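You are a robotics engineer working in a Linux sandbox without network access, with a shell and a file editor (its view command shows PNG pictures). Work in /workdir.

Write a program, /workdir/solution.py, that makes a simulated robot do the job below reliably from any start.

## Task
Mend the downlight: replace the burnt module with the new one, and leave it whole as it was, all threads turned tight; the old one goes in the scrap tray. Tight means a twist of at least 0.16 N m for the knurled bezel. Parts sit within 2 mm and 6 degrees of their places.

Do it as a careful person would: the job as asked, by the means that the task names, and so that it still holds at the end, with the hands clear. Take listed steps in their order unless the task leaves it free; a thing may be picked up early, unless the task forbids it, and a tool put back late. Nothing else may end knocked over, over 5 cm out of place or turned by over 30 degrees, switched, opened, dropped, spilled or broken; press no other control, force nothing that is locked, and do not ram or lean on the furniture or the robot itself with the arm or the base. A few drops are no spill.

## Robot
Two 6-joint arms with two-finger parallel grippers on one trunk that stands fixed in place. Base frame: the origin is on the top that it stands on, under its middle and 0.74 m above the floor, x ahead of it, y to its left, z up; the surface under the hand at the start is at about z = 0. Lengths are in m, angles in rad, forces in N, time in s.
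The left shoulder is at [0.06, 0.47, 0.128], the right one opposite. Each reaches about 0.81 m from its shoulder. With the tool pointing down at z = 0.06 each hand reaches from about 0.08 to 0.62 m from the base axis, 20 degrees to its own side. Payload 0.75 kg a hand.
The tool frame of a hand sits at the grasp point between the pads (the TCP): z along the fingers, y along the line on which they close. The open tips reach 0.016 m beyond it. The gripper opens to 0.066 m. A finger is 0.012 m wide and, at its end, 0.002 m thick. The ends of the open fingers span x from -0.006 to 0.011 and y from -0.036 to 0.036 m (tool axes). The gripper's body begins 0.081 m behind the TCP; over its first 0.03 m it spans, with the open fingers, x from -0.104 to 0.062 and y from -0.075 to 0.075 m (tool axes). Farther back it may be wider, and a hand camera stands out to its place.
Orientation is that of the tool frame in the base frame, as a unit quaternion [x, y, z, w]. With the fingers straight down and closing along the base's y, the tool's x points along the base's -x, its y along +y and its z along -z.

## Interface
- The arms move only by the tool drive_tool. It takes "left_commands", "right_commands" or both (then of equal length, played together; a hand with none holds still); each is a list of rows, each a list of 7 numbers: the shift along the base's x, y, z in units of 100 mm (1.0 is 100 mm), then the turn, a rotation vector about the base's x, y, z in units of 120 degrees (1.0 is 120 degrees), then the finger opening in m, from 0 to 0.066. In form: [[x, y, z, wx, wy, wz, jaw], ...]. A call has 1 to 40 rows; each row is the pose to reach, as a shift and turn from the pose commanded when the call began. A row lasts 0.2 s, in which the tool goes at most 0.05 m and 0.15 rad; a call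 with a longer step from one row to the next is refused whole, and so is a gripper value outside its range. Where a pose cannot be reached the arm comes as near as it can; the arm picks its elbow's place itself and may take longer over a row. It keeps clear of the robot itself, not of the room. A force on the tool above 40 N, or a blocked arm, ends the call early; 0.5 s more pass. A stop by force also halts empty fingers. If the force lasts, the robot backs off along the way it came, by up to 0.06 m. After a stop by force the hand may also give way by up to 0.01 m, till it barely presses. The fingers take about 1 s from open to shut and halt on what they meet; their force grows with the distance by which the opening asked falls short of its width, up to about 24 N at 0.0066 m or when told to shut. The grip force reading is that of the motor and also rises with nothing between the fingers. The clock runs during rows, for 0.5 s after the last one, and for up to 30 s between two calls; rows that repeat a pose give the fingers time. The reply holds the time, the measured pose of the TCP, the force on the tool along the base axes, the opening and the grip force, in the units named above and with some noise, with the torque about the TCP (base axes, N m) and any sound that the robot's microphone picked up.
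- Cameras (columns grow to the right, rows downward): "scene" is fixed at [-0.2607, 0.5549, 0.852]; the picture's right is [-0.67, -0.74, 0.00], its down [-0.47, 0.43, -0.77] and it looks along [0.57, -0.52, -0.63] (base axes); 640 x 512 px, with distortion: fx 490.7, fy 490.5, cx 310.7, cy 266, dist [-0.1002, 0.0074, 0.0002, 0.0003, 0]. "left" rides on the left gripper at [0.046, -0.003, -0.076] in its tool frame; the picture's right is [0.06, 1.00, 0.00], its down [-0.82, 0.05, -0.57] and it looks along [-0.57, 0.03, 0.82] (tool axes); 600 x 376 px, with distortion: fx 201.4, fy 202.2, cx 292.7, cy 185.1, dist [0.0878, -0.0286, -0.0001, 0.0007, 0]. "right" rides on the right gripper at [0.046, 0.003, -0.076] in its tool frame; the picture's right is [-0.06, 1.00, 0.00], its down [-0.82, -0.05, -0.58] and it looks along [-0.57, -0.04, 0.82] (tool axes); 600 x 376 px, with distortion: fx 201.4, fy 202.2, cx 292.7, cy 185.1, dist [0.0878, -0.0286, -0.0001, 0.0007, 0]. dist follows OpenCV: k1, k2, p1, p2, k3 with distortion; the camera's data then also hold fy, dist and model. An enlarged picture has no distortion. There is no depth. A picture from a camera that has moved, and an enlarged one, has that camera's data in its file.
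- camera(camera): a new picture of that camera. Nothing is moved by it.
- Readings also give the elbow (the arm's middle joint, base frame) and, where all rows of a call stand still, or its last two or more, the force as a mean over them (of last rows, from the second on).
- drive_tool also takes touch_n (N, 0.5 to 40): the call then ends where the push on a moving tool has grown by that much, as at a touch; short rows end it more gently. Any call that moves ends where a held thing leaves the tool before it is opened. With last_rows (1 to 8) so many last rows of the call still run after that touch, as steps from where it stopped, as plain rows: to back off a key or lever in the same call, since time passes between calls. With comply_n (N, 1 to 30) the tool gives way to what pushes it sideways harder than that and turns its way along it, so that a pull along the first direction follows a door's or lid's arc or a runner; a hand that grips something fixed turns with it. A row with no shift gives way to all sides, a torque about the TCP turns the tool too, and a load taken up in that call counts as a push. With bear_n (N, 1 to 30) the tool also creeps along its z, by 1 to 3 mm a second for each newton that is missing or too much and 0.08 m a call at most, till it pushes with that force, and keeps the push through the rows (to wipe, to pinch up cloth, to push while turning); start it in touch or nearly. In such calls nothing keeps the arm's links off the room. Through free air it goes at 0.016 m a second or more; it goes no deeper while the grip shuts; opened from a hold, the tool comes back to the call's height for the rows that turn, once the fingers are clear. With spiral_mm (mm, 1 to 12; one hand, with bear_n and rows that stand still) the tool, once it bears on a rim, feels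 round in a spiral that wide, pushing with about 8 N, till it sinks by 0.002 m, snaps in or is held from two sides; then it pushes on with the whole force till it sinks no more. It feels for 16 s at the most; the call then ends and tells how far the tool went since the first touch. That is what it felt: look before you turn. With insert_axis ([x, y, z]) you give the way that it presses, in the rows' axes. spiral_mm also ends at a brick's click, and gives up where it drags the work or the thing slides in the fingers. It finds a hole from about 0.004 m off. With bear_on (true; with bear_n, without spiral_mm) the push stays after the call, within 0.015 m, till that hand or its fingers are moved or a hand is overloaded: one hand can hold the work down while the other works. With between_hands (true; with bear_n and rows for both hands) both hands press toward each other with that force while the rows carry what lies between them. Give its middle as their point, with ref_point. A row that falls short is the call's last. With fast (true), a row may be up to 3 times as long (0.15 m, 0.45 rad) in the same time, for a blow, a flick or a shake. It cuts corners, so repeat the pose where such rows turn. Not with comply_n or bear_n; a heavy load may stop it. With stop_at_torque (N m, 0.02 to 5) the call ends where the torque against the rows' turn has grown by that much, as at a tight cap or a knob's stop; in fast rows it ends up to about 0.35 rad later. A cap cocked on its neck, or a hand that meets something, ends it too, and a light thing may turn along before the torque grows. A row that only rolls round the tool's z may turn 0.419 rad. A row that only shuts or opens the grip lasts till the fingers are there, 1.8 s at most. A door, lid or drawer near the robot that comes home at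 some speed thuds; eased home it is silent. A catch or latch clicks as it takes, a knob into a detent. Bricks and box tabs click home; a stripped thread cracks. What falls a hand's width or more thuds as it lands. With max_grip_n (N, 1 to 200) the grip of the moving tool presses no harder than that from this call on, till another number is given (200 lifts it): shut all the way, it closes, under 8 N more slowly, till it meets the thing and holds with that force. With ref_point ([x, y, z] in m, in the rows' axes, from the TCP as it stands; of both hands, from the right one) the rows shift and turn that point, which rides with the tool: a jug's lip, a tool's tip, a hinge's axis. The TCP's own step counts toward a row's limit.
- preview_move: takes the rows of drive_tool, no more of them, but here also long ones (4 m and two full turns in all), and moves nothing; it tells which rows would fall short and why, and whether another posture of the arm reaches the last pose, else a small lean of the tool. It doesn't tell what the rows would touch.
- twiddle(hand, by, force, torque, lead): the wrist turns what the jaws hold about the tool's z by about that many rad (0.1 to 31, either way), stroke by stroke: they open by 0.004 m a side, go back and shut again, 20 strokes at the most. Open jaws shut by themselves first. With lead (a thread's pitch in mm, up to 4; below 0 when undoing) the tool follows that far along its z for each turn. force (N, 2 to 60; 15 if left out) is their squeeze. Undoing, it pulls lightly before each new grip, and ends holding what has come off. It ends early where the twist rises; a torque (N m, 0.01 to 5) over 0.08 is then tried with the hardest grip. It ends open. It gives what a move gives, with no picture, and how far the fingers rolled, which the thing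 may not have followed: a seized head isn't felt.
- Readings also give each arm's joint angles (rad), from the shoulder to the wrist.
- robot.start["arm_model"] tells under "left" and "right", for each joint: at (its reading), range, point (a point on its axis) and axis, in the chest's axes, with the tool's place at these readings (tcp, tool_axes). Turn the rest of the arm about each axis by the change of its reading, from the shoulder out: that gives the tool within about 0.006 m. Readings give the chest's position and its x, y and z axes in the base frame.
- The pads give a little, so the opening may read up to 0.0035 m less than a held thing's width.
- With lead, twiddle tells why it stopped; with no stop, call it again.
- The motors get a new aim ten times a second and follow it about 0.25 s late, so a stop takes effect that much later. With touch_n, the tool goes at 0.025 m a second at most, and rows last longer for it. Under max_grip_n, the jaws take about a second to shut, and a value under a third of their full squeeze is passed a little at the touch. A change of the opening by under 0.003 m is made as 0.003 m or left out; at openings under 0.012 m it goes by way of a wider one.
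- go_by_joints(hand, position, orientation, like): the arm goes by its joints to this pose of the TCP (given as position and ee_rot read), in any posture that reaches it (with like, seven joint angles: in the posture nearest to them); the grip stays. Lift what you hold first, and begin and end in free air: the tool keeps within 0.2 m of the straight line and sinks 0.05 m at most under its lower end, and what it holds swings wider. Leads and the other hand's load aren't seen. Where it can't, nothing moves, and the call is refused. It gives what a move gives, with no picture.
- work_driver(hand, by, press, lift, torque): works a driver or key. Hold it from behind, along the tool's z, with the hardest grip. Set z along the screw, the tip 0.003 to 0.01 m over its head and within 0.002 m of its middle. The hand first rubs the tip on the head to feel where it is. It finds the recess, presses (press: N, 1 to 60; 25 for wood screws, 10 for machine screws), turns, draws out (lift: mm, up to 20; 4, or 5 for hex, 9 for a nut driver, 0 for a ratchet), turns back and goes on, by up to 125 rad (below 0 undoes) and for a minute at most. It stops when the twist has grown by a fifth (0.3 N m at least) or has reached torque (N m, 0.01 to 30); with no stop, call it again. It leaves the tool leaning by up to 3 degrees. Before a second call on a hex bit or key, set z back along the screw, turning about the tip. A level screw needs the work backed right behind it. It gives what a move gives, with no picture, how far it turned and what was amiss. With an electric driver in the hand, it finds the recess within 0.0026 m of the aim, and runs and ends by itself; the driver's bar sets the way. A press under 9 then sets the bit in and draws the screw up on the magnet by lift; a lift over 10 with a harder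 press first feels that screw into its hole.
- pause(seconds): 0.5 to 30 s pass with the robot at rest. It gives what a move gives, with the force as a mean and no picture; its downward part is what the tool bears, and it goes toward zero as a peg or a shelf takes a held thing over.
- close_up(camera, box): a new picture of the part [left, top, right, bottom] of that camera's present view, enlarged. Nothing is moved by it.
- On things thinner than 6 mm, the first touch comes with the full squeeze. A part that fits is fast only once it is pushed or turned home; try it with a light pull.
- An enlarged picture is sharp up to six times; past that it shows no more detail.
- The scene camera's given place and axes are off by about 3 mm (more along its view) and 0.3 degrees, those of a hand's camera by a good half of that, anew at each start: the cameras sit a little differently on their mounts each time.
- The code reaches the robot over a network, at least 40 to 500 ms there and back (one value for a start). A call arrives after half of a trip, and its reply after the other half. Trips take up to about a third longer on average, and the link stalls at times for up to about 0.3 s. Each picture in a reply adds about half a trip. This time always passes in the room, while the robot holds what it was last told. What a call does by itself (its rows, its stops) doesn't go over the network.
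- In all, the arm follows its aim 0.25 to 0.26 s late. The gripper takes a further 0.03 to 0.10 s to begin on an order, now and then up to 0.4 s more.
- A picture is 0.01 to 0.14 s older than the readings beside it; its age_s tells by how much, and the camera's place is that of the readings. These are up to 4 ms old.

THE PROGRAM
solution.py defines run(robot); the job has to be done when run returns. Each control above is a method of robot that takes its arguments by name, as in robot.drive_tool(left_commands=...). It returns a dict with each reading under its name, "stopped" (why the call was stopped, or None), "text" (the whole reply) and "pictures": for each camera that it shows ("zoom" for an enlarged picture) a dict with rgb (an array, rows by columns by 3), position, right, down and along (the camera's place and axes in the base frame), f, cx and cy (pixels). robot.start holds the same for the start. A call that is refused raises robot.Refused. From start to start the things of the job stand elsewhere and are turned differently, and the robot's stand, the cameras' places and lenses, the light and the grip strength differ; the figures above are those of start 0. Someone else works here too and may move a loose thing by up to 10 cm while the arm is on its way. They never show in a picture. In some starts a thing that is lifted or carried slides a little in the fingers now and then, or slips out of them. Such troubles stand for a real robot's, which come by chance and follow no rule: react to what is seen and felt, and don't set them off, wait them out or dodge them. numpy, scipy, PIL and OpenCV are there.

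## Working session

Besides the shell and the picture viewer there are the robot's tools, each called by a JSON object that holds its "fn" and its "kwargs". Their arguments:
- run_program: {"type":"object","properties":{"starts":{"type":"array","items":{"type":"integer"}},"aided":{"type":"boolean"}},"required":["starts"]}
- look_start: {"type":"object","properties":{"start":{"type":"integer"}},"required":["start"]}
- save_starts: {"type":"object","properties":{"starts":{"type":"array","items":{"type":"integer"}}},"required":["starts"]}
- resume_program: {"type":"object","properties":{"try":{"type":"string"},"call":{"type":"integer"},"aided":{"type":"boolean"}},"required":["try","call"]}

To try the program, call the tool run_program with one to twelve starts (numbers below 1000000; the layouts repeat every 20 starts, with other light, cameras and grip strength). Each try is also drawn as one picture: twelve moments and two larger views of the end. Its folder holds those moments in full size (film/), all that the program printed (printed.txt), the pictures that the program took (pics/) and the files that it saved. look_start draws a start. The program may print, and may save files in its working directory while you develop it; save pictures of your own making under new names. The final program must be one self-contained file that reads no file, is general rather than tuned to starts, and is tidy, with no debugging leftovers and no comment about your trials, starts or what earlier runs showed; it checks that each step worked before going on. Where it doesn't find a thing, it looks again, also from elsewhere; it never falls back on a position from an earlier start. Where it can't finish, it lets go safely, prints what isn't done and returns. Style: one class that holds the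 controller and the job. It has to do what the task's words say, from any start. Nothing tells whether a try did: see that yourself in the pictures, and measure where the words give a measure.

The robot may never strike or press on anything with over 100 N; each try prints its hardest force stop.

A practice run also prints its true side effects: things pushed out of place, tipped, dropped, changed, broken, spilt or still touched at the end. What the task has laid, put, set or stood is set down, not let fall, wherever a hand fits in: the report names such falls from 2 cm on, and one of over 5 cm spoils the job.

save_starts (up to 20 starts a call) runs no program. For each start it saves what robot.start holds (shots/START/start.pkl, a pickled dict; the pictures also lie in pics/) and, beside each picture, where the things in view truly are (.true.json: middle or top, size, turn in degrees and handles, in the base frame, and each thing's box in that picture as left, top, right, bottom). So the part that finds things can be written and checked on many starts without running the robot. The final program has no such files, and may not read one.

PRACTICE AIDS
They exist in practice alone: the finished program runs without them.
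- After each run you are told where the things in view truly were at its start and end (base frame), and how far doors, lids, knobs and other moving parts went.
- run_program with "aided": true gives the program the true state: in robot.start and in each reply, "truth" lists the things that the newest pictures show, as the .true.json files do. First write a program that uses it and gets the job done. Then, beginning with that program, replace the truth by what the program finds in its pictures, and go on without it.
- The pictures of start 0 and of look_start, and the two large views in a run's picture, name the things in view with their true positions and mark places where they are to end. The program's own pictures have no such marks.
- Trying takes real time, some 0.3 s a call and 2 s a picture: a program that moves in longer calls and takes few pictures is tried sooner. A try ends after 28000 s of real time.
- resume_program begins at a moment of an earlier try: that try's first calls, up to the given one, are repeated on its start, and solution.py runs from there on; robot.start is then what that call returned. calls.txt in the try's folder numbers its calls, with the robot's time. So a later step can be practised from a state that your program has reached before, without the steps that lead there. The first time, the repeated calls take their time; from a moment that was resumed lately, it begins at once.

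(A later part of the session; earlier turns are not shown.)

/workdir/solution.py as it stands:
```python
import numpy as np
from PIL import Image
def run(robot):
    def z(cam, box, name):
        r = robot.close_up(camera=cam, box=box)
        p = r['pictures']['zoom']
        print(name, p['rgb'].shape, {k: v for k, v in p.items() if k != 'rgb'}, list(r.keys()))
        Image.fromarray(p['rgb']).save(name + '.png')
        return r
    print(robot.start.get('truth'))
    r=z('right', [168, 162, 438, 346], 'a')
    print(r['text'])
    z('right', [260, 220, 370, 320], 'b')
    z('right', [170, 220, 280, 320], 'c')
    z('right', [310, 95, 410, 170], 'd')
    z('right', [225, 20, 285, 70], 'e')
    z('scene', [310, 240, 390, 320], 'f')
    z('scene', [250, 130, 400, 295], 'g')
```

{"fn": "run_program", "kwargs": {"starts": [0], "aided": true}}

```text
start 0: the program ran to its end; ended at 2 s after 7 calls; force stops 0; side effects: none; picture: runs/003_start0/film.png
truly, at the start (base frame, m): new module middle [0.236, -0.304, 0.008], turned 68.0 degrees; frosted lens middle [0.367, -0.15, 0.091], turned -90.0 degrees; knurled bezel middle [0.367, -0.15, 0.074], turned -90.0 degrees; scrap tray top [0.357, 0.135, 0.004], turned -87.0 degrees; leaflet middle [0.551, -0.249, 0.133], turned -87.0 degrees; screw holder middle [0.267, 0.71, 0.008], turned -90.0 degrees; scrap tray middle [0.357, 0.135, 0.018], turned -87.0 degrees
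truly, at the end (base frame, m): new module middle [0.236, -0.304, 0.008], turned 68.0 degrees; frosted lens middle [0.367, -0.15, 0.091], turned -90.0 degrees; knurled bezel middle [0.367, -0.15, 0.074], turned -90.0 degrees; scrap tray top [0.357, 0.135, 0.004], turned -87.0 degrees; leaflet middle [0.551, -0.249, 0.133], turned -87.0 degrees; screw holder middle [0.267, 0.71, 0.008], turned -90.0 degrees; scrap tray middle [0.357, 0.135, 0.018], turned -87.0 degrees
': -87.0, 'tilt': 0, 'foot_top_z': [0.0, 0.035]}]
a (377, 600, 3) {'position': array([ 0.2307, -0.2194,  0.3929]), 'right': array([ 0.056 ,  0.9983, -0.0152]), 'down': array([ 0.8252, -0.0377,  0.5636]), 'along': array([ 0.5621, -0.0441, -0.8259]), 'f': 428.9, 'cx': 280.1, 'cy': 48.9, 'age_s': 0.022} ['stopped', 'text', '2.13 times; it has an f, cx and cy of its own', 'truth', 'pictures']
2.13 times; it has an f, cx and cy of its own
b (377, 600, 3) {'position': array([ 0.2307, -0.2195,  0.3929]), 'right': array([ 0.056 ,  0.9983, -0.0154]), 'down': array([ 0.8253, -0.0376,  0.5635]), 'along': array([ 0.5619, -0.0442, -0.826 ]), 'f': 791.5, 'cx': 214.3, 'cy': -134.8, 'age_s': 0.042} ['stopped', 'text', '3.93 times; it has an f, cx and cy of its own', 'truth', 'pictures']
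c (377, 600, 3) {'position': array([ 0.2307, -0.2195,  0.3929]), 'right': array([ 0.056 ,  0.9983, -0.0154]), 'down': array([ 0.8253, -0.0376,  0.5634]), 'along': array([ 0.5619, -0.0443, -0.826 ]), 'f': 787.2, 'cx': 557.2, 'cy': -132.5, 'age_s': 0.046} ['stopped', 'text', '3.91 times; it has an f, cx and cy of its own', 'truth', 'pictures']
d (377, 600, 3) {'position': array([ 0.2307, -0.2195,  0.3929]), 'right': array([ 0.056 ,  0.9983, -0.0155]), 'down': array([ 0.8253, -0.0375,  0.5634]), 'along': array([ 0.5619, -0.0443, -0.826 ]), 'f': 1029.5, 'cx': -35.5, 'cy': 451.3, 'age_s': 0.04} ['stopped', 'text', '5.11 times; it has an f, cx and cy of its own', 'truth', 'pictures']
e (377, 600, 3) {'position': array([ 0.2307, -0.2195,  0.3929]), 'right': array([ 0.056 ,  0.9983, -0.0155]), 'down': array([ 0.8253, -0.0375,  0.5634]), 'along': array([ 0.5619, -0.0443, -0.826 ]), 'f': 1634.6, 'cx': 596.8, 'cy': 1279.0, 'age_s': 0.02} ['stopped', 'text', '8.12 times; it has an f, cx and cy of its own', 'truth', 'pictures']
f (512, 640, 3) {'position': array([-0.2607,  0.5549,  0.852 ]), 'right': array([-0.6719, -0.7407,  0.    ]), 'down': array([-0.4686,  0.4251, -0.7744]), 'along': array([ 0.5736, -0.5203, -0.6327]), 'f': 3127.4, 'cx': 68.5, 'cy': 166.1, 'age_s': 0.031} ['stopped', 'text', '6.37 times; it has an f, cx and cy of its own', 'truth', 'pictures']
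g (512, 640, 3) {'position': array([-0.2607,  0.5549,  0.852 ]), 'right': array([-0.6719, -0.7407,  0.    ]), 'down': array([-0.4686,  0.4251, -0.7744]), 'along': array([ 0.5736, -0.5203, -0.6327]), 'f': 1507.3, 'cx': 275.3, 'cy': 422.5, 'age_s': 0.021} ['stopped', 'text', '3.07 times; it has an f, cx and cy of its own', 'truth', 'pictures']
```

```bash
cd /workdir; ls -R runs/003_start0; cat runs/003_start0/calls.txt; python -c "
from PIL import Image
d='runs/003_start0/'
im=Image.new('RGB',(1240,1266))
for n,xy,rot in [('a',(0,0),180),('b',(600,0),180),('c',(0,377),180),('d',(600,377),180),('e',(0,754),180),('f',(600,754),0)]:
    im.paste(Image.open(d+n+'.png').rotate(rot),xy)
im.save('mine/m.png')"
```

```text
runs/003_start0:
a.png
b.png
c.png
calls.txt
d.png
e.png
f.png
film
film.png
g.png
pics
printed.txt
solution.py

runs/003_start0/film:
00_0s.png
01_0s.png
02_0s.png
03_0s.png
04_0s.png
05_0s.png
06_2s.png
07_2s.png
08_2s.png
09_2s.png
10_2s.png
11_2s.png

runs/003_start0/pics:
000_left.json
000_left.png
000_right.json
000_right.png
000_scene.json
000_scene.png
001_zoom.json
001_zoom.png
002_zoom.json
002_zoom.png
003_zoom.json
003_zoom.png
004_zoom.json
004_zoom.png
005_zoom.json
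005_zoom.png
006_zoom.json
006_zoom.png
007_zoom.json
007_zoom.png
1 0.1 s close_up
2 0.4 s close_up
3 0.7 s close_up
4 1.2 s close_up
5 1.5 s close_up
6 1.8 s close_up
7 2.2 s close_up
```

View /workdir/mine/m.png

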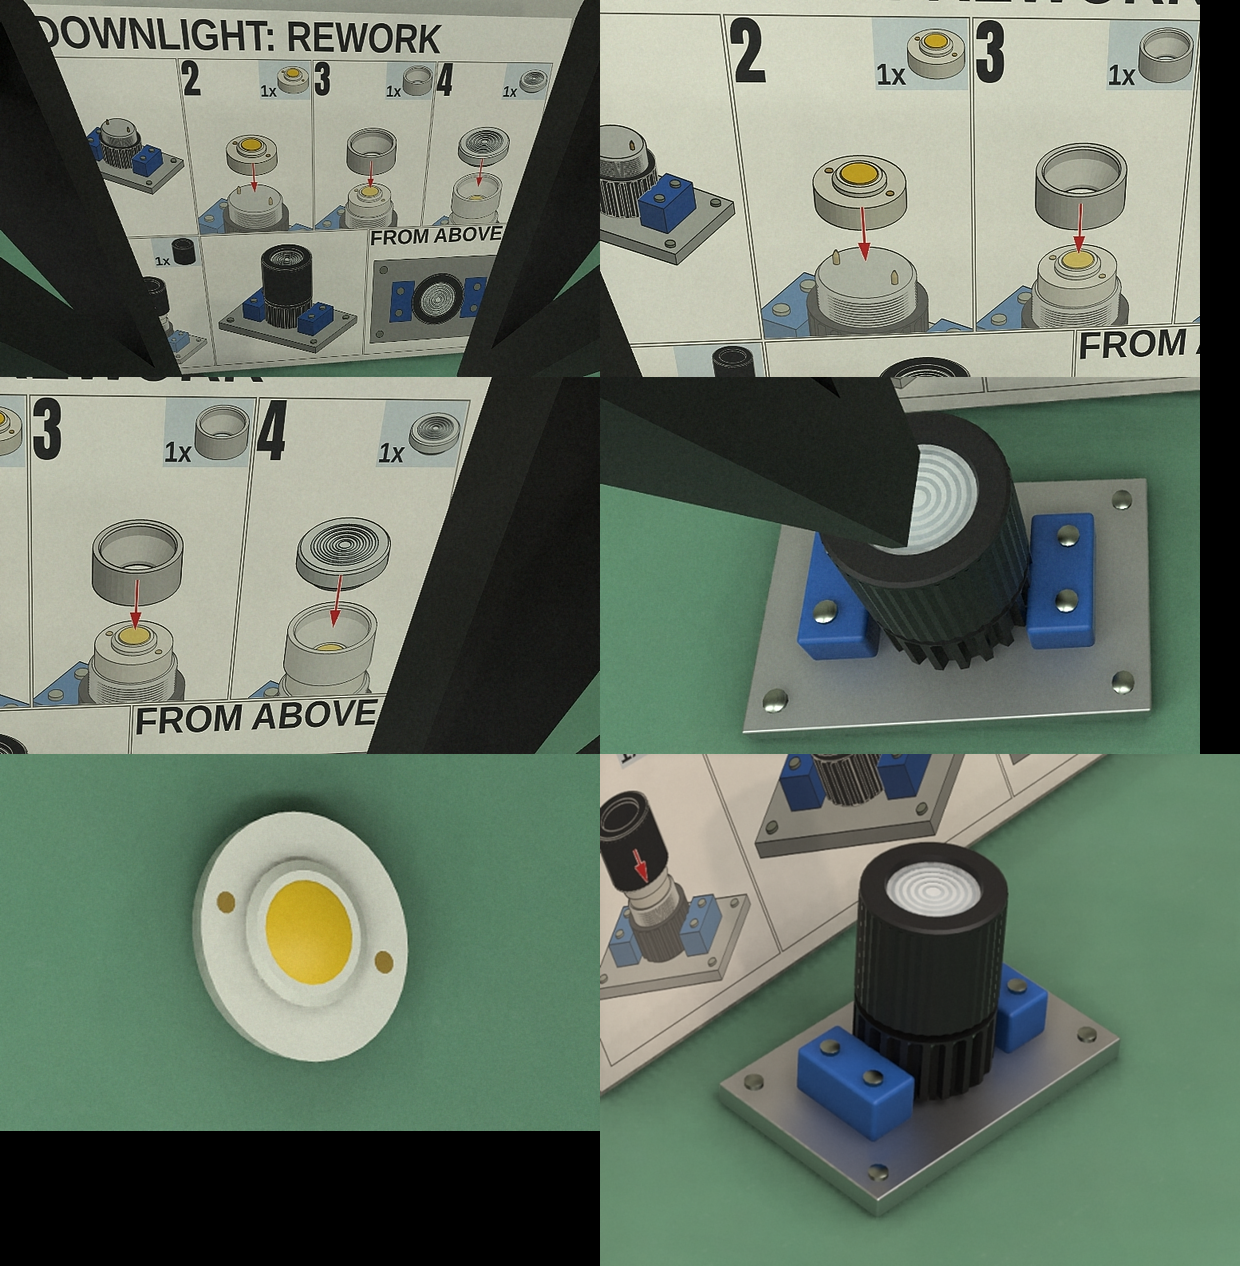

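```bash
cd /workdir; cat > explib.py <<'E'
import numpy as np, pickle, cv2
from scipy.spatial.transform import Rotation as Rot
np.set_printoptions(precision=4, suppress=True, linewidth=160)
DOWN = np.array([[-1.,0,0],[0,1,0],[0,0,-1]])
def down(yaw): return Rot.from_euler('z', yaw).as_matrix() @ DOWN
class X:
    def __init__(s, robot):
        s.r = robot; s.st = dict(robot.start); s.log = []; s.jaw = {h: s.st.get(h+'_grip_width', .066) for h in ('left','right')}
    def call(s, name, tag='', **k):
        r = getattr(s.r, name)(**k)
        s.st.update(r)
        s.log.append((name, tag, k, r))
        return r
    def save(s): pickle.dump(s.log, open('log.pkl','wb'))
    def pose(s, h): return np.array(s.st[h+'_position']), Rot.from_quat(s.st[h+'_ee_rot']).as_matrix()
    def rel(s, h, d=(0,0,0), w=(0,0,0), jaw=None, hold=0, step=.03, n=None, **k):
        d = np.array(d, float); w = np.array(w, float)
        if jaw is not None: s.jaw[h] = jaw
        n = n or max(1, int(np.ceil(max(np.linalg.norm(d)/step, np.linalg.norm(w)/.12))))
        rows = [list(d*10*f) + list(w*f/np.radians(120)) + [s.jaw[h]] for f in list(np.arange(1, n+1)/n) + [1]*hold]
        return s.call('drive_tool', **{h+'_commands': [[float(v) for v in r] for r in rows]}, **k)
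    def err(s, h, p, R):
        p0, R0 = s.pose(h)
        return np.array(p)-p0, Rot.from_matrix(R @ R0.T).as_rotvec()
    def go(s, h, p, R, it=1, verbose=True, **k):
        for i in range(it):
            d, w = s.err(h, p, R)
            s.rel(h, d, w, **k)
            d, w = s.err(h, p, R)
            if verbose: print('  go', i, 'err mm', (d*1e3).round(1), 'deg', np.degrees(w).round(2), s.st[h+'_contact_force'], s.st['stopped'])
    def pic(s, cam, tag=''): return s.call('camera', tag, camera=cam)['pictures'][cam]
    def zoom(s, cam, box, tag=''): return s.call('close_up', tag, camera=cam, box=[int(b) for b in box])['pictures']['zoom']
def project(c, P):
    P = np.atleast_2d(P) - c['position']
    x, y, z = P@c['right'], P@c['down'], P@c['along']
    x, y = x/z, y/z
    if 'dist' in c:
        k1,k2,p1,p2,k3 = c['dist']; r2 = x*x+y*y; g = 1+k1*r2+k2*r2**2+k3*r2**3
        x, y = x*g+2*p1*x*y+p2*(r2+2*x*x), y*g+p1*(r2+2*y*y)+2*p2*x*y
    return np.c_[c['f']*x+c['cx'], c.get('fy', c['f'])*y+c['cy']]
E
cat > head.py <<'E'
E
cat > e1.py <<'E'
def run(robot):
    x = X(robot); h='right'
    J = np.array([0.367,-0.15,0])
    r = x.rel(h, hold=1); print(r['text']); print(list(r.keys()), list(r['pictures'].keys()))
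    for yaw, off, z in [(0,(0,0),.2),(0,(0,0),.14),(0.9,(0,0),.14),(0.9,(-.03,-.04),.14),(1.57,(0,0),.14),(-.5,(0,0),.14)]:
        x.go(h, J+[off[0],off[1],z], down(yaw), it=4)
        c = x.pic(h)
        u = project(c, J+[0,0,.03])[0]
        x.zoom(h, [max(0,u[0]-130),max(0,u[1]-90),u[0]+130,u[1]+90])
    print('small steps')
    x.go(h, J+[0,0,.14], down(.9), it=3)
    for ax in range(3):
        for sg in (1,-1,-1,1):
            o=[]
            for i in range(4):
                p0,R0=x.pose(h)
                x.rel(h, np.eye(3)[ax]*sg*.001)
                p1,R1=x.pose(h)
                o.append(((p1-p0)*1e3).round(1).tolist())
            print(ax, sg, o, x.st[h+'_contact_force'])
    x.save()
E
cat explib.py e1.py > solution.py
```

```text
(no output)
```

{"fn": "run_program", "kwargs": {"starts": [0], "aided": true}}

```text
start 0: the program ran to its end; ended at 73 s after 88 calls; force stops 0; side effects: none; picture: runs/004_start0/film.png
truly, at the start (base frame, m): new module middle [0.236, -0.304, 0.008], turned 68.0 degrees; frosted lens middle [0.367, -0.15, 0.091], turned -90.0 degrees; knurled bezel middle [0.367, -0.15, 0.074], turned -90.0 degrees; scrap tray top [0.357, 0.135, 0.004], turned -87.0 degrees; leaflet middle [0.551, -0.249, 0.133], turned -87.0 degrees; screw holder middle [0.267, 0.71, 0.008], turned -90.0 degrees; scrap tray middle [0.357, 0.135, 0.018], turned -87.0 degrees
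truly, at the end (base frame, m): new module middle [0.236, -0.304, 0.008], turned 68.0 degrees; frosted lens middle [0.367, -0.15, 0.091], turned -90.0 degrees; knurled bezel middle [0.367, -0.15, 0.074], turned -90.0 degrees; scrap tray top [0.357, 0.135, 0.004], turned -87.0 degrees; leaflet middle [0.551, -0.249, 0.133], turned -87.0 degrees; scrap tray middle [0.357, 0.135, 0.018], turned -87.0 degrees; screw holder middle [0.267, 0.71, 0.008], turned -90.0 degrees
 -0.39] [0.3, 2.3, 0.8] None
  go 2 err mm [-0.1  1.1  5.1] deg [ 0.2  -0.41 -0.23] [3.2, 3.4, 0.1] None
  go 3 err mm [1.  2.5 4.9] deg [ 0.6  -0.73 -0.23] [-0.4, 0.1, -1.8] None
  go 0 err mm [-1.9 -3.2 -6.4] deg [-0.66  0.83  0.23] [2.1, 1.5, 0.0] None
  go 1 err mm [ 0.2 -0.1 -3.2] deg [-0.3   0.36  0.13] [0.8, 2.4, 1.0] None
  go 2 err mm [ 0.5  1.1 -2.7] deg [-0.05  0.1   0.13] [0.1, 0.2, 0.1] None
  go 3 err mm [-0.2  0.1 -1. ] deg [-0.1   0.21  0.13] [0.0, -0.6, 0.9] None
  go 0 err mm [-1.3  5.6  4.3] deg [ 0.32 -0.81  0.93] [-3.0, -2.9, -1.6] None
  go 1 err mm [-0.2  0.2  1.4] deg [-0.16 -0.49 -0.21] [-1.9, -2.3, -1.3] None
  go 2 err mm [ 0.  -0.8 -0.5] deg [ 0.16 -0.16 -0.69] [-1.7, -2.6, -0.2] None
  go 3 err mm [-1.5 -3.  -0.4] deg [-0.16  0.49 -0.37] [1.5, 1.4, 1.1] None
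  go 0 err mm [ 2.6  1.  -1.2] deg [ 2.11 -0.54 -0.38] [-2.3, -2.0, 0.1] None
  go 1 err mm [ 0.3 -4.1  1.4] deg [ 0.33 -0.09  0.17] [1.4, 1.6, 1.7] None
  go 2 err mm [-0.3  0.4  4.9] deg [ 0.03 -0.36  0.31] [1.6, 2.0, -0.3] None
  go 3 err mm [0.6 1.8 2.3] deg [ 0.25 -0.42  0.31] [1.0, 1.1, -0.4] None
small steps
  go 0 err mm [ 2.4  0.8 -7.2] deg [-0.85 -2.19 -0.03] [-2.7, -1.9, 0.2] None
  go 1 err mm [-5.6  0.9 -5.5] deg [-0.66  0.32 -0.28] [1.9, -0.8, 1.2] None
  go 2 err mm [-0.3 -1.  -0.3] deg [0.   0.26 0.13] [0.5, 0.6, 1.3] None
0 1 [[-0.3, -0.4, -1.4], [-0.1, -0.1, -1.4], [0.0, -0.1, -1.6], [0.0, 0.0, 0.0]] [-2.1, -1.0, -0.6]
0 -1 [[0.1, 0.1, 0.0], [-0.2, -0.2, 0.1], [0.1, 0.1, 0.0], [0.0, 0.1, -0.1]] [0.9, 0.4, 1.0]
0 -1 [[-1.0, -0.4, -1.1], [-0.5, 0.4, -0.1], [-0.9, -0.1, -1.4], [-1.2, -0.1, -1.4]] [2.2, 1.9, 0.7]
0 1 [[-0.1, -0.1, 0.0], [0.0, 0.0, 0.1], [-0.2, -0.2, 0.0], [0.2, 0.3, 1.1]] [-2.2, -2.4, -1.6]
1 1 [[0.3, 0.1, 0.7], [0.3, 0.3, 0.5], [1.0, 1.0, 0.4], [0.2, 0.4, 0.4]] [-3.0, -3.0, -1.4]
1 -1 [[0.0, 0.1, 0.1], [0.1, 0.3, 0.1], [0.2, 0.2, -0.1], [0.1, 0.1, -0.1]] [1.8, 1.4, 1.6]
1 -1 [[-0.2, -0.3, -0.5], [-0.3, -0.6, -0.8], [-0.5, -0.6, -1.2], [-0.1, -0.3, -0.3]] [2.7, 2.3, -0.2]
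1 1 [[0.0, -0.1, 0.0], [-0.1, -0.1, 0.0], [-0.1, -0.2, 0.1], [-0.1, -0.2, 0.0]] [-0.8, -1.5, -0.9]
2 1 [[-0.3, -0.3, 0.2], [-0.2, -0.1, 0.1], [-0.3, -0.3, 0.3], [-0.1, -0.2, 0.4]] [-1.4, -0.7, -2.0]
2 -1 [[0.2, 0.2, 0.5], [0.4, 0.5, 0.0], [0.3, 0.2, 0.1], [0.4, 0.7, 0.0]] [0.5, 1.2, -0.5]
2 -1 [[0.4, 0.4, 0.0], [0.1, 0.4, 0.1], [0.3, 0.0, -0.9], [0.1, 0.1, -0.4]] [1.8, 1.7, 0.6]
2 1 [[0.0, 0.0, -0.1], [-0.3, -0.5, 0.0], [-0.1, 0.0, 0.0], [-0.7, -0.7, -0.3]] [1.5, -0.3, -0.5]
```

```bash
cd /workdir; cat runs/004_start0/printed.txt; ls runs/004_start0/pics | wc -l
```

```text
clock: 1.0
left_position: [0.3966, 0.468, 0.3085]
left_ee_rot: [0.001, 1.0, -0.001, -0.01]
left_contact_force: [0.3, -0.1, 0.6]
left_mean force: [-0.14, -0.16, -0.67]
left_ft_torque: [0.03, 0.01, 0.0]
left_grip_width: 0.066
left_grasp_force: 0.1
left_joint angles: [0.005, -0.028, 0.0, 1.333, 0.002, 1.857, 0.003]
left_elbow: [0.111, 0.4701, 0.4301]
right_position: [0.2754, -0.2226, 0.3163]
right_ee_rot: [-0.002, 1.0, -0.007, -0.007]
right_contact_force: [-0.3, 0.1, -0.1]
right_mean force: [0.0, -0.23, -0.35]
right_ft_torque: [0.0, -0.02, -0.03]
right_grip_width: 0.066
right_grasp_force: 0.0
right_joint angles: [0.853, -0.051, 0.0, 1.333, 0.002, 1.88, 0.85]
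right_elbow: [0.0889, -0.4367, 0.431]
right joints allow a turn about the tool's z of: [2.094, -3.84]
chest position: [0.0, 0.0001, 0.128]
chest axes: [[1.0, 0.0, 0.0], [0.0, 1.0, 0.0], [0.0, 0.0, 1.0]]
['stopped', 'text', 'clock', 'left_position', 'left_ee_rot', 'left_contact_force', 'left_mean force', 'left_ft_torque', 'left_grip_width', 'left_grasp_force', 'left_joint angles', 'left_elbow', 'right_position', 'right_ee_rot', 'right_contact_force', 'right_mean force', 'right_ft_torque', 'right_grip_width', 'right_grasp_force', 'right_joint angles', 'right_elbow', "right joints allow a turn about the tool's z of", 'chest position', 'chest axes', 'truth', 'pictures'] []
  go 0 err mm [5.7 1.3 2.6] deg [ 0.34 -0.34  0.  ] [-3.5, -2.8, -1.9] None
  go 1 err mm [-1.7  0.4  1.5] deg [-0.23  0.11  0.  ] [-4.2, -2.6, -1.8] None
  go 2 err mm [-1.   0.9 -0.2] deg [ 0.11 -0.11  0.  ] [-2.7, -2.1, -1.6] None
  go 3 err mm [-1.   0.9 -0.5] deg [ 0.11 -0.11  0.  ] [-4.0, -3.9, -1.5] None
  go 0 err mm [-2.4 -0.8 -6.3] deg [-0.69  0.69  0.  ] [0.7, -0.7, 1.9] None
  go 1 err mm [0.4 0.4 1.5] deg [-0.11  0.    0.  ] [-0.3, -0.4, 0.4] None
  go 2 err mm [0.9 0.9 2.5] deg [ 0.23 -0.34  0.11] [-1.1, -1.7, -0.1] None
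  go 3 err mm [0.8 1.1 3.7] deg [ 0.57 -0.23  0.11] [-2.0, -2.0, -0.6] None
  go 0 err mm [ 3.1 -2.9 -1.3] deg [-0.22 -1.12  0.13] [-3.3, -2.4, -2.0] None
  go 1 err mm [-1.5 -3.1 -1.5] deg [-0.36  0.21 -0.39] [0.3, 2.3, 0.8] None
  go 2 err mm [-0.1  1.1  5.1] deg [ 0.2  -0.41 -0.23] [3.2, 3.4, 0.1] None
  go 3 err mm [1.  2.5 4.9] deg [ 0.6  -0.73 -0.23] [-0.4, 0.1, -1.8] None
  go 0 err mm [-1.9 -3.2 -6.4] deg [-0.66  0.83  0.23] [2.1, 1.5, 0.0] None
  go 1 err mm [ 0.2 -0.1 -3.2] deg [-0.3   0.36  0.13] [0.8, 2.4, 1.0] None
  go 2 err mm [ 0.5  1.1 -2.7] deg [-0.05  0.1   0.13] [0.1, 0.2, 0.1] None
  go 3 err mm [-0.2  0.1 -1. ] deg [-0.1   0.21  0.13] [0.0, -0.6, 0.9] None
  go 0 err mm [-1.3  5.6  4.3] deg [ 0.32 -0.81  0.93] [-3.0, -2.9, -1.6] None
  go 1 err mm [-0.2  0.2  1.4] deg [-0.16 -0.49 -0.21] [-1.9, -2.3, -1.3] None
  go 2 err mm [ 0.  -0.8 -0.5] deg [ 0.16 -0.16 -0.69] [-1.7, -2.6, -0.2] None
  go 3 err mm [-1.5 -3.  -0.4] deg [-0.16  0.49 -0.37] [1.5, 1.4, 1.1] None
  go 0 err mm [ 2.6  1.  -1.2] deg [ 2.11 -0.54 -0.38] [-2.3, -2.0, 0.1] None
  go 1 err mm [ 0.3 -4.1  1.4] deg [ 0.33 -0.09  0.17] [1.4, 1.6, 1.7] None
  go 2 err mm [-0.3  0.4  4.9] deg [ 0.03 -0.36  0.31] [1.6, 2.0, -0.3] None
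  go 3 err mm [0.6 1.8 2.3] deg [ 0.25 -0.42  0.31] [1.0, 1.1, -0.4] None
small steps
  go 0 err mm [ 2.4  0.8 -7.2] deg [-0.85 -2.19 -0.03] [-2.7, -1.9, 0.2] None
  go 1 err mm [-5.6  0.9 -5.5] deg [-0.66  0.32 -0.28] [1.9, -0.8, 1.2] None
  go 2 err mm [-0.3 -1.  -0.3] deg [0.   0.26 0.13] [0.5, 0.6, 1.3] None
0 1 [[-0.3, -0.4, -1.4], [-0.1, -0.1, -1.4], [0.0, -0.1, -1.6], [0.0, 0.0, 0.0]] [-2.1, -1.0, -0.6]
0 -1 [[0.1, 0.1, 0.0], [-0.2, -0.2, 0.1], [0.1, 0.1, 0.0], [0.0, 0.1, -0.1]] [0.9, 0.4, 1.0]
0 -1 [[-1.0, -0.4, -1.1], [-0.5, 0.4, -0.1], [-0.9, -0.1, -1.4], [-1.2, -0.1, -1.4]] [2.2, 1.9, 0.7]
0 1 [[-0.1, -0.1, 0.0], [0.0, 0.0, 0.1], [-0.2, -0.2, 0.0], [0.2, 0.3, 1.1]] [-2.2, -2.4, -1.6]
1 1 [[0.3, 0.1, 0.7], [0.3, 0.3, 0.5], [1.0, 1.0, 0.4], [0.2, 0.4, 0.4]] [-3.0, -3.0, -1.4]
1 -1 [[0.0, 0.1, 0.1], [0.1, 0.3, 0.1], [0.2, 0.2, -0.1], [0.1, 0.1, -0.1]] [1.8, 1.4, 1.6]
1 -1 [[-0.2, -0.3, -0.5], [-0.3, -0.6, -0.8], [-0.5, -0.6, -1.2], [-0.1, -0.3, -0.3]] [2.7, 2.3, -0.2]
1 1 [[0.0, -0.1, 0.0], [-0.1, -0.1, 0.0], [-0.1, -0.2, 0.1], [-0.1, -0.2, 0.0]] [-0.8, -1.5, -0.9]
2 1 [[-0.3, -0.3, 0.2], [-0.2, -0.1, 0.1], [-0.3, -0.3, 0.3], [-0.1, -0.2, 0.4]] [-1.4, -0.7, -2.0]
2 -1 [[0.2, 0.2, 0.5], [0.4, 0.5, 0.0], [0.3, 0.2, 0.1], [0.4, 0.7, 0.0]] [0.5, 1.2, -0.5]
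2 -1 [[0.4, 0.4, 0.0], [0.1, 0.4, 0.1], [0.3, 0.0, -0.9], [0.1, 0.1, -0.4]] [1.8, 1.7, 0.6]
2 1 [[0.0, 0.0, -0.1], [-0.3, -0.5, 0.0], [-0.1, 0.0, 0.0], [-0.7, -0.7, -0.3]] [1.5, -0.3, -0.5]
30
```

```bash
cd /workdir; cat > kin.py <<'E'
import numpy as np
from scipy.spatial.transform import Rotation as Rot
class Kin:
    def __init__(s, m, chest=(0,0,.128)):
        k=[0,1,3,4,5,6]; s.k=k
        s.at=np.array(m['at'])[k]; s.pt=np.array(m['point'])[k]+chest; s.ax=np.array(m['axis'])[k]
        s.ax/=np.linalg.norm(s.ax,axis=1)[:,None]
        s.tcp=np.array(m['tcp'])+chest; s.R=Rot.from_matrix(np.array(m['tool_axes']).T).as_matrix()
    def fk(s,q):
        R=np.eye(3); t=np.zeros(3); A=[];P=[]
        for a,p,d in zip(s.ax,s.pt,q-s.at):
            A.append(R@a);P.append(R@p+t)
            r=Rot.from_rotvec(a*d).as_matrix()
            t=t+R@(p-r@p); R=R@r
        p=R@s.tcp+t; A=np.array(A);P=np.array(P)
        return p,R@s.R,np.vstack([np.cross(A,p-P).T,A.T])
    def ik(s,p,R,q):
        q=np.array(q,float)
        for i in range(30):
            p0,R0,J=s.fk(q)
            e=np.r_[p-p0,Rot.from_matrix(R@R0.T).as_rotvec()]
            if np.abs(e).max()<1e-7: break
            d=np.linalg.solve(J.T@J+1e-8*np.eye(6),J.T@e); q+=d*min(1,.3/np.abs(d).max())
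        return q
E
cat > an1.py <<'E'
import pickle,sys
from explib import *; from kin import *
st=pickle.load(open('shots/0/start.pkl','rb'))
log=pickle.load(open(sys.argv[1]+'/log.pkl','rb'))
K=Kin(st['arm_model']['right'])
pc=np.array(st['right_position']);Rc=Rot.from_quat(st['right_ee_rot']).as_matrix()
qp=K.at
for n,tag,k,r in log:
    if n!='drive_tool': continue
    row=np.array(k['right_commands'][-1]); pc=pc+row[:3]/10; Rc=Rot.from_rotvec(row[3:6]*np.radians(120)).as_matrix()@Rc
    q=np.array(r['right_joint angles'])[K.k]
    p,R,J=K.fk(q)
    qc=K.ik(pc,Rc,q)
    print(len(k['right_commands']),'fkerr',((p-r['right_position'])*1e3).round(1),'dq',((q-qp)*1e3).round(0),'lag',((qc-q)*1e3).round(1))
    qp=q
E
python an1.py runs/004_start0
```

```text
2 fkerr [-0.1 -0.4  0.1] dq [-1. -0. -1.  1.  1.  0.] lag [ 0.4  1.1 -1.   0.1 -0.1 -0.8]
6 fkerr [ 0.3 -0.1 -0.5] dq [ -40.  332.  -33.   -2. -311.  -38.] lag [ -7.   11.7 -27.5   0.6   8.1  -6.9]
1 fkerr [-0.   0.1  0.3] dq [-10.  12. -24.   0.   0.  -9.] lag [ -4.1  11.8 -30.1   0.5  14.1  -5. ]
1 fkerr [-0.  -0.2 -0.8] dq [ 0.  2. -5.  0. 11.  0.] lag [ -0.2   9.8 -30.1  -0.9  12.4  -1. ]
1 fkerr [ 0.1 -0.  -0.5] dq [ 0.  0. -2.  0.  1.  0.] lag [  2.9   7.5 -23.9  -0.9   6.7   2. ]
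3 fkerr [ 0.3 -0.1 -0.1] dq [   0.    9.  167.    0. -197.    0.] lag [ 5.9 12.5 -9.4 -1.   5.3  5.2]
1 fkerr [-0.2  0.2 -0.2] dq [ 3.  7. 16.  2. -5.  2.] lag [  5.4  13.4 -16.   -2.6  10.    5.6]
1 fkerr [-0.4 -0.   0.4] dq [0. 1. 0. 0. 5. 1.] lag [  5.9  14.3 -24.   -4.   12.5   5.5]
1 fkerr [-0.1 -0.1 -0.2] dq [ 2.  4.  0. -7.  0.  4.] lag [  4.6   8.3 -29.4   1.4  12.9   0.4]
8 fkerr [-0.2 -0.3 -0.4] dq [   0.    2.  -19.   22.   19. -906.] lag [  0.5   4.1 -19.5 -10.4  -1.5  -1.4]
1 fkerr [ 0.6 -0.2 -0.1] dq [ -2.   0.  -2. -14. -17.  -5.] lag [  0.5  -2.4  -3.3 -13.5  -3.1   2.3]
1 fkerr [ 0.2 -0.  -0.2] dq [-3.  0. 23. -1. -9. -2.] lag [  1.9  -7.8 -13.1 -14.2   5.2   9.7]
1 fkerr [-0.3 -0.3 -1. ] dq [0. 0. 2. 0. 9. 0.] lag [  5.  -13.4 -23.8 -17.1   3.2  17.3]
2 fkerr [-0.1 -0.2 -0.9] dq [  -9. -171.  206.   -4.  -68.    0.] lag [  2.4 -11.4  -6.3 -15.    0.2  11.2]
1 fkerr [0.2 0.  0.4] dq [-2. -4. 12.  0.  0. -2.] lag [  0.9  -2.6  -3.2 -12.4  -1.6   5.2]
1 fkerr [-0.2 -0.1  0. ] dq [-1.  0.  3.  0.  3. -1.] lag [  1.    5.3  -6.  -11.6  -4.5   2.8]
1 fkerr [ 0.1 -0.   0.2] dq [ 0.  4.  0.  0. -7. -2.] lag [  1.7   8.3  -6.3 -10.9  -2.4   3.1]
6 fkerr [0.3 0.2 0.7] dq [   1.  165. -220.    9.   70. -658.] lag [ 14.4   3.6 -13.1 -15.7  -8.9   1. ]
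1 fkerr [-0.3  0.1  0.2] dq [ 11.   4. -14.   0.   5.  -7.] lag [ 17.   -1.8 -11.4 -22.2 -14.1   6.6]
1 fkerr [-0.1 -0.3 -0.2] dq [ 5.  0. -5. -9.  4.  0.] lag [ 16.3  -5.   -6.1 -21.7 -18.7  16. ]
1 fkerr [-0.1  0.1  0.5] dq [  2.   0.  -2.  -1. -12.   7.] lag [ 13.3  -9.2   4.  -21.2 -14.3  20.4]
18 fkerr [ 0.1 -0.1 -0.1] dq [   7.    9.  -14.  -16.   47. 2080.] lag [ -2.6   8.9 -21.8  10.4   6.6   4.7]
1 fkerr [ 0.2 -0.4 -0.3] dq [ -4.   0.   9.  17. -37.   4.] lag [-9.5 -4.5 -6.6 12.2 -0.3 -6.9]
1 fkerr [-0.   0.   0.1] dq [-10.  -7.  21.   7. -14. -11.] lag [ -7.8 -11.2 -11.8   8.4   6.4  -7.8]
1 fkerr [0.1 0.1 0.2] dq [ 0. -6.  0. -2.  7.  0.] lag [ -4.8 -11.  -19.7   6.1   8.4  -9.5]
12 fkerr [ 0.1 -0.1  0.2] dq [  -11.    -1.   -30.    34.    42. -1422.] lag [  0.8   7.4 -23.4 -11.7   1.4  -0.5]
1 fkerr [-0.2 -0.5 -0.1] dq [  2.   0.   6. -34. -33.   2.] lag [ 13.1   8.1  -6.2 -16.   -5.6  18. ]
1 fkerr [ 0.  -0.4 -0.3] dq [ 14.   1.  17.  -6. -11.  26.] lag [ 11.4   7.9  -5.8 -14.2  -0.3  10.1]
1 fkerr [-0.  -0.3 -0.4] dq [0. 2. 2. 0. 0. 0.] lag [  9.7   8.2 -11.3 -14.1   0.9   8.4]
1 fkerr [ 0.1 -0.2 -0.8] dq [0. 4. 0. 0. 0. 0.] lag [  8.1   6.6 -14.9 -14.1   2.    6.7]
1 fkerr [-0.2 -0.4  0.4] dq [0. 1. 0. 0. 2. 0.] lag [  6.5   7.9 -18.4 -14.1   1.2   5.1]
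1 fkerr [-0.2 -0.4  0.4] dq [0. 0. 0. 0. 0. 0.] lag [  4.9  10.2 -22.  -14.1   2.4   3.5]
1 fkerr [-0.3 -0.5  0.4] dq [0. 0. 0. 0. 0. 0.] lag [  6.5   7.9 -18.4 -14.1   1.2   5.1]
1 fkerr [ 0.  -0.2 -0. ] dq [ 0.  2. -2.  0.  2.  0.] lag [  8.1   3.6 -12.9 -14.1  -2.    6.7]
1 fkerr [-0.1 -0.3 -0. ] dq [0. 0. 0. 0. 0. 0.] lag [  9.7   1.2  -9.3 -14.1  -3.1   8.4]
1 fkerr [ 0.2 -0.1  0.1] dq [ 0.  0.  0.  0. -2.  0.] lag [ 11.4  -1.1  -5.8 -14.2  -2.3  10.1]
1 fkerr [-0.3 -0.  -0.3] dq [2. 0. 5. 0. 0. 1.] lag [ 11.   -3.4  -7.3 -14.2  -3.4  10.7]
1 fkerr [-0.2  0.5 -0.2] dq [ 2.  0.  0.  0. -2.  2.] lag [ 10.7  -5.7  -3.9 -14.2  -2.6  10.4]
1 fkerr [-0.2  0.3  0. ] dq [ 1.  0.  4.  0. -1.  0.] lag [ 11.3  -8.   -4.4 -14.2  -2.7  12.1]
1 fkerr [-0.3  0.3 -0. ] dq [ 2.  0.  5.  0. -2.  2.] lag [ 11.  -10.3  -6.  -14.2  -1.9  11.7]
1 fkerr [-0.5  0.   0.3] dq [ 0. -2.  2.  0.  0.  0.] lag [  9.3  -6.  -11.4 -14.2  -0.7  10.1]
1 fkerr [-0.5  0.   0.2] dq [0. 0. 0. 0. 0. 0.] lag [  7.7  -3.7 -14.9 -14.2   0.4   8.4]
1 fkerr [-0.6 -0.1  0.2] dq [0. 0. 0. 0. 2. 0.] lag [  6.   -1.4 -18.3 -14.2  -0.4   6.7]
1 fkerr [-0.5 -0.   0.3] dq [ 0.  0. -4.  0.  3.  0.] lag [  4.4   0.9 -17.8 -14.2  -2.3   5.1]
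1 fkerr [-0.3  0.4  0.4] dq [ 0.  0. -3.  0.  0.  0.] lag [  5.9   3.4 -18.6 -14.1  -1.    6.6]
1 fkerr [-0.2  0.5  0.5] dq [ 0.  0. -2.  0.  0.  0.] lag [  7.4   5.9 -20.4 -14.1   0.3   8.1]
1 fkerr [-0.3  0.5 -0.2] dq [ 0.  4. -5.  0.  0.  0.] lag [  9.    4.4 -19.2 -14.1   1.6   9.6]
1 fkerr [-0.  -0.  -0.3] dq [ 0.  2. -4. -2.  4.  0.] lag [ 10.5   4.9 -19.  -12.1  -1.   11.1]
1 fkerr [-0.  -0.1 -0.4] dq [0. 0. 0. 0. 0. 0.] lag [  9.    2.4 -15.2 -12.1  -2.4   9.6]
1 fkerr [ 0.1 -0.1 -0.5] dq [ 0.  0.  0.  0. -2.  0.] lag [  7.4  -0.1 -11.4 -12.1  -1.7   8.1]
1 fkerr [-0.1 -0.3 -0.4] dq [0. 0. 0. 0. 0. 0.] lag [  5.9  -2.6  -7.6 -12.1  -3.    6.6]
1 fkerr [ 0.1 -0.1 -0.3] dq [ 0.  0.  0.  0. -2.  0.] lag [  4.4  -5.1  -3.8 -12.2  -2.3   5.1]
1 fkerr [-0.  -0.2 -0.4] dq [0. 0. 2. 0. 0. 0.] lag [  2.8  -7.6  -2.1 -12.2  -3.6   3.5]
1 fkerr [-0.2 -0.1 -0.8] dq [ 0.  0.  4.  0. -2.  0.] lag [  1.3 -10.   -2.4 -12.2  -2.9   2. ]
1 fkerr [-0.2 -0.  -0.4] dq [0. 0. 3. 0. 0. 0.] lag [ -0.2 -12.5  -1.7 -12.2  -4.1   0.5]
1 fkerr [-0.5 -0.1  0.2] dq [ 0. -2.  2.  0.  0.  0.] lag [ -1.8 -12.9   0.  -12.2  -5.4  -1. ]
1 fkerr [-0.5 -0.   0.2] dq [0. 0. 0. 0. 0. 0.] lag [ -0.2 -10.5  -3.7 -12.2  -4.1   0.5]
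1 fkerr [ 0.3 -0.5  0.2] dq [-2.  0.  0.  0.  0.  0.] lag [  3.3  -8.   -7.4 -12.2  -2.9   2. ]
1 fkerr [ 0.4 -0.3  0.1] dq [0. 0. 0. 0. 0. 0.] lag [  4.8  -5.6 -11.1 -12.2  -1.6   3.5]
1 fkerr [ 0.2 -0.4  0.1] dq [0. 0. 0. 0. 2. 0.] lag [  6.4  -3.1 -14.8 -12.2  -2.3   5.1]
1 fkerr [ 0.2 -0.4 -0.1] dq [0. 0. 0. 0. 2. 0.] lag [  6.4  -3.7 -17.3 -12.1  -1.2   5. ]
1 fkerr [ 0.1 -0.6 -0.2] dq [0. 0. 0. 0. 2. 0.] lag [  6.4  -4.4 -19.7 -12.1  -0.2   5. ]
1 fkerr [ 0.4 -0.4  0.1] dq [ 0.  0. -2.  0.  3.  0.] lag [  6.4  -5.  -20.1 -12.1  -0.1   4.9]
1 fkerr [ 0.2 -0.5 -0.3] dq [0. 0. 0. 0. 2. 0.] lag [  6.4  -5.6 -22.6 -12.1   1.    4.8]
1 fkerr [ 0.1 -0.6 -0.2] dq [ 0.  0. -2.  0.  2.  0.] lag [  6.4  -5.  -18.1 -12.1  -4.1   4.9]
1 fkerr [ 0.2 -0.5 -0.2] dq [ 0.  0.  0.  0. -4.  0.] lag [  6.4  -4.4 -15.7 -12.1  -3.2   5. ]
1 fkerr [ 0.4 -0.2 -0.1] dq [ 0.  0. -1.  0. -2.  0.] lag [  6.4  -3.7 -12.3 -12.1  -4.2   5. ]
1 fkerr [ 0.4 -0.5 -0.1] dq [ 0.  0.  0.  0. -3.  0.] lag [  6.4  -3.1  -9.8 -12.2  -4.3   5.1]
1 fkerr [ 0.6 -0.3 -0.1] dq [ 0.  0.  0.  0. -4.  0.] lag [  6.4  -2.4  -7.4 -12.2  -3.4   5.1]
1 fkerr [ 0.4 -0.7 -0.5] dq [ 0.  0.  1.  0. -1.  0.] lag [  6.4  -1.8  -6.  -12.2  -5.4   5.2]
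1 fkerr [ 0.6 -0.2 -0.2] dq [ 0.  0.  2.  0. -6.  0.] lag [  6.4  -1.1  -5.7 -12.2  -2.5   5.2]
1 fkerr [ 0.3 -0.6 -0.4] dq [ 0.  0.  2.  0. -1.  0.] lag [  6.4  -0.4  -5.3 -12.2  -4.5   5.3]
1 fkerr [ 0.5 -0.3 -0.3] dq [ 0.  0.  0.  0. -2.  0.] lag [  6.4  -1.1  -7.7 -12.2   0.5   5.2]
1 fkerr [ 0.4 -0.2 -0.3] dq [0. 0. 0. 0. 3. 0.] lag [  6.4  -1.8 -10.  -12.2   0.6   5.2]
1 fkerr [ 0.5 -0.2 -0.3] dq [0. 0. 0. 0. 0. 0.] lag [  6.4  -2.4 -12.4 -12.2   3.6   5.1]
1 fkerr [ 0.4 -0.4  0.1] dq [0. 0. 0. 0. 6. 0.] lag [  6.4  -3.1 -14.8 -12.2   0.7   5.1]
```

```bash
cd /workdir; cat > mont.py <<'E'
import sys
from PIL import Image, ImageDraw
out=sys.argv[1]; cols=int(sys.argv[2]); sc=float(sys.argv[3]); fs=sys.argv[4:]
ims=[Image.open(f).convert('RGB') for f in fs]
w=int(max(i.width for i in ims)*sc);h=int(max(i.height for i in ims)*sc)
M=Image.new('RGB',(w*cols,h*((len(ims)+cols-1)//cols)))
for k,(i,f) in enumerate(zip(ims,fs)):
    i=i.resize((int(i.width*sc),int(i.height*sc)),Image.LANCZOS); ImageDraw.Draw(i).text((3,3),f.split('/')[-1],fill=(255,0,255))
    M.paste(i,((k%cols)*w,(k//cols)*h))
M.save(out)
E
python mont.py mine/m.png 3 0.8 runs/004_start0/pics/0{01..12}_*.png; ls runs/004_start0/pics/
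```

```text
000_left.json
000_left.png
000_right.json
000_right.png
000_scene.json
000_scene.png
007_right.json
007_right.png
008_zoom.json
008_zoom.png
013_right.json
013_right.png
014_zoom.json
014_zoom.png
020_right.json
020_right.png
021_zoom.json
021_zoom.png
027_right.json
027_right.png
028_zoom.json
028_zoom.png
034_right.json
034_right.png
035_zoom.json
035_zoom.png
041_right.json
041_right.png
042_zoom.json
042_zoom.pngTraceback (most recent call last):
  File "/workdir/mont.py", line 4, in <module>
    ims=[Image.open(f).convert('RGB') for f in fs]
         ~~~~~~~~~~^^^
    fp = builtins.open(filename, "rb")
FileNotFoundError: [Errno 2] No such file or directory: 'runs/004_start0/pics/001_*.png'
```

View /workdir/mine/m.png

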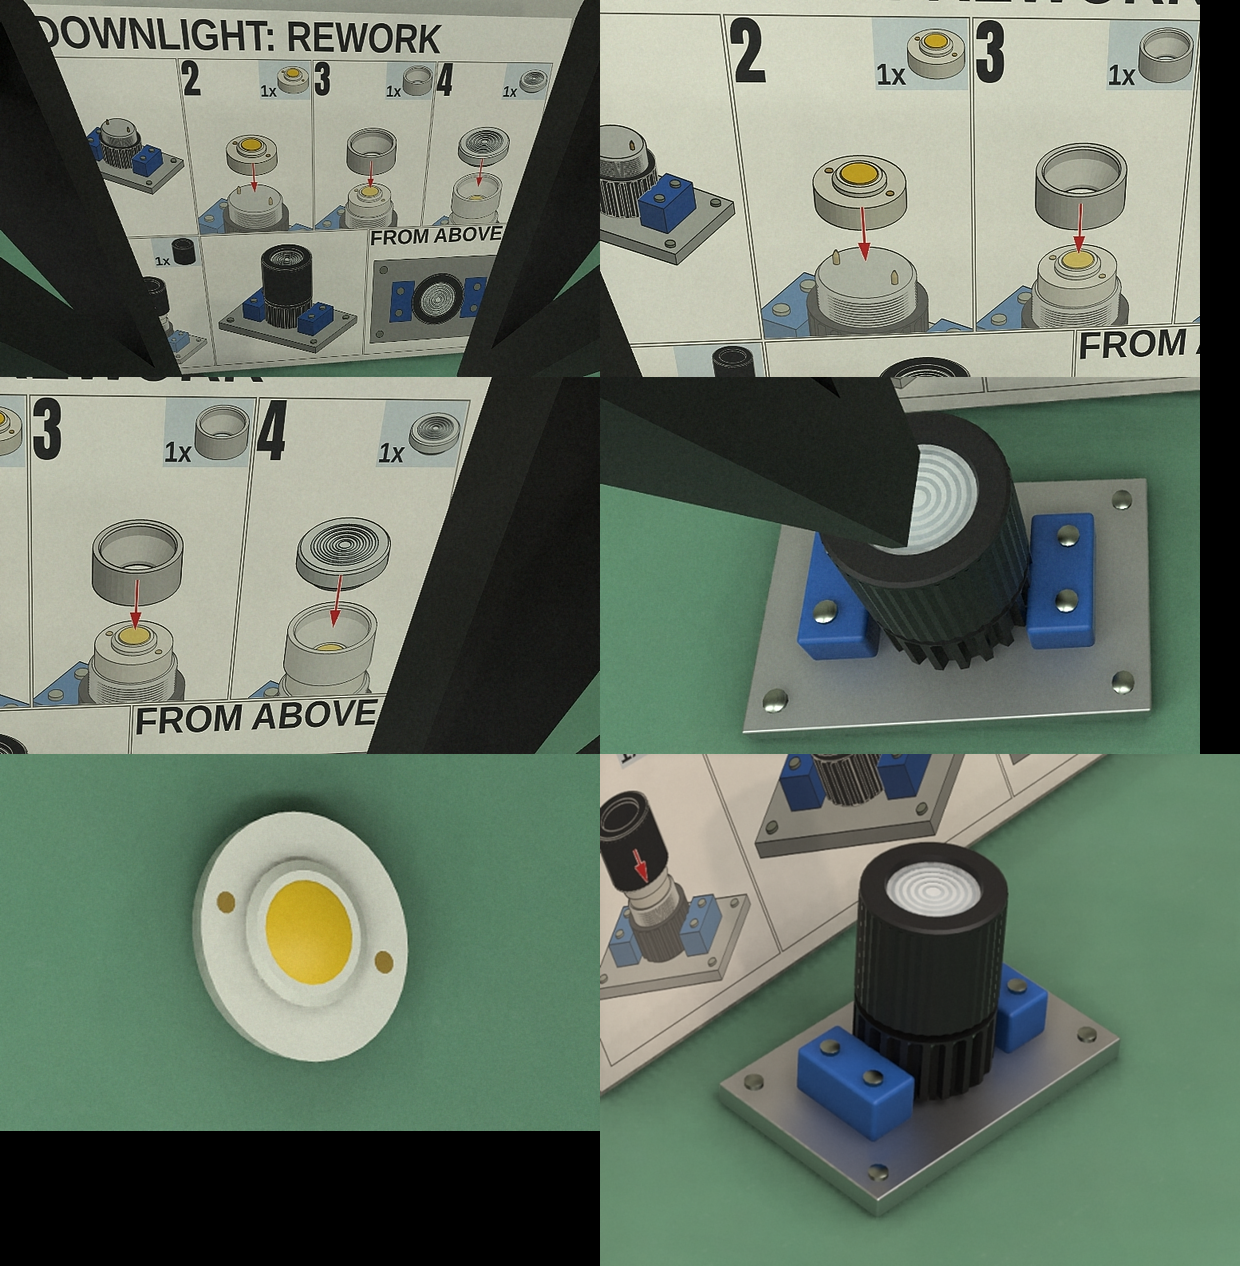

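```bash
cd /workdir; python mont.py mine/m2.png 3 0.8 runs/004_start0/pics/0{07,13,20}_*.png runs/004_start0/pics/0{08,14,21}_*.png runs/004_start0/pics/0{27,34,41}_*.png runs/004_start0/pics/0{28,35,42}_*.png
```

```text
(no output)
```

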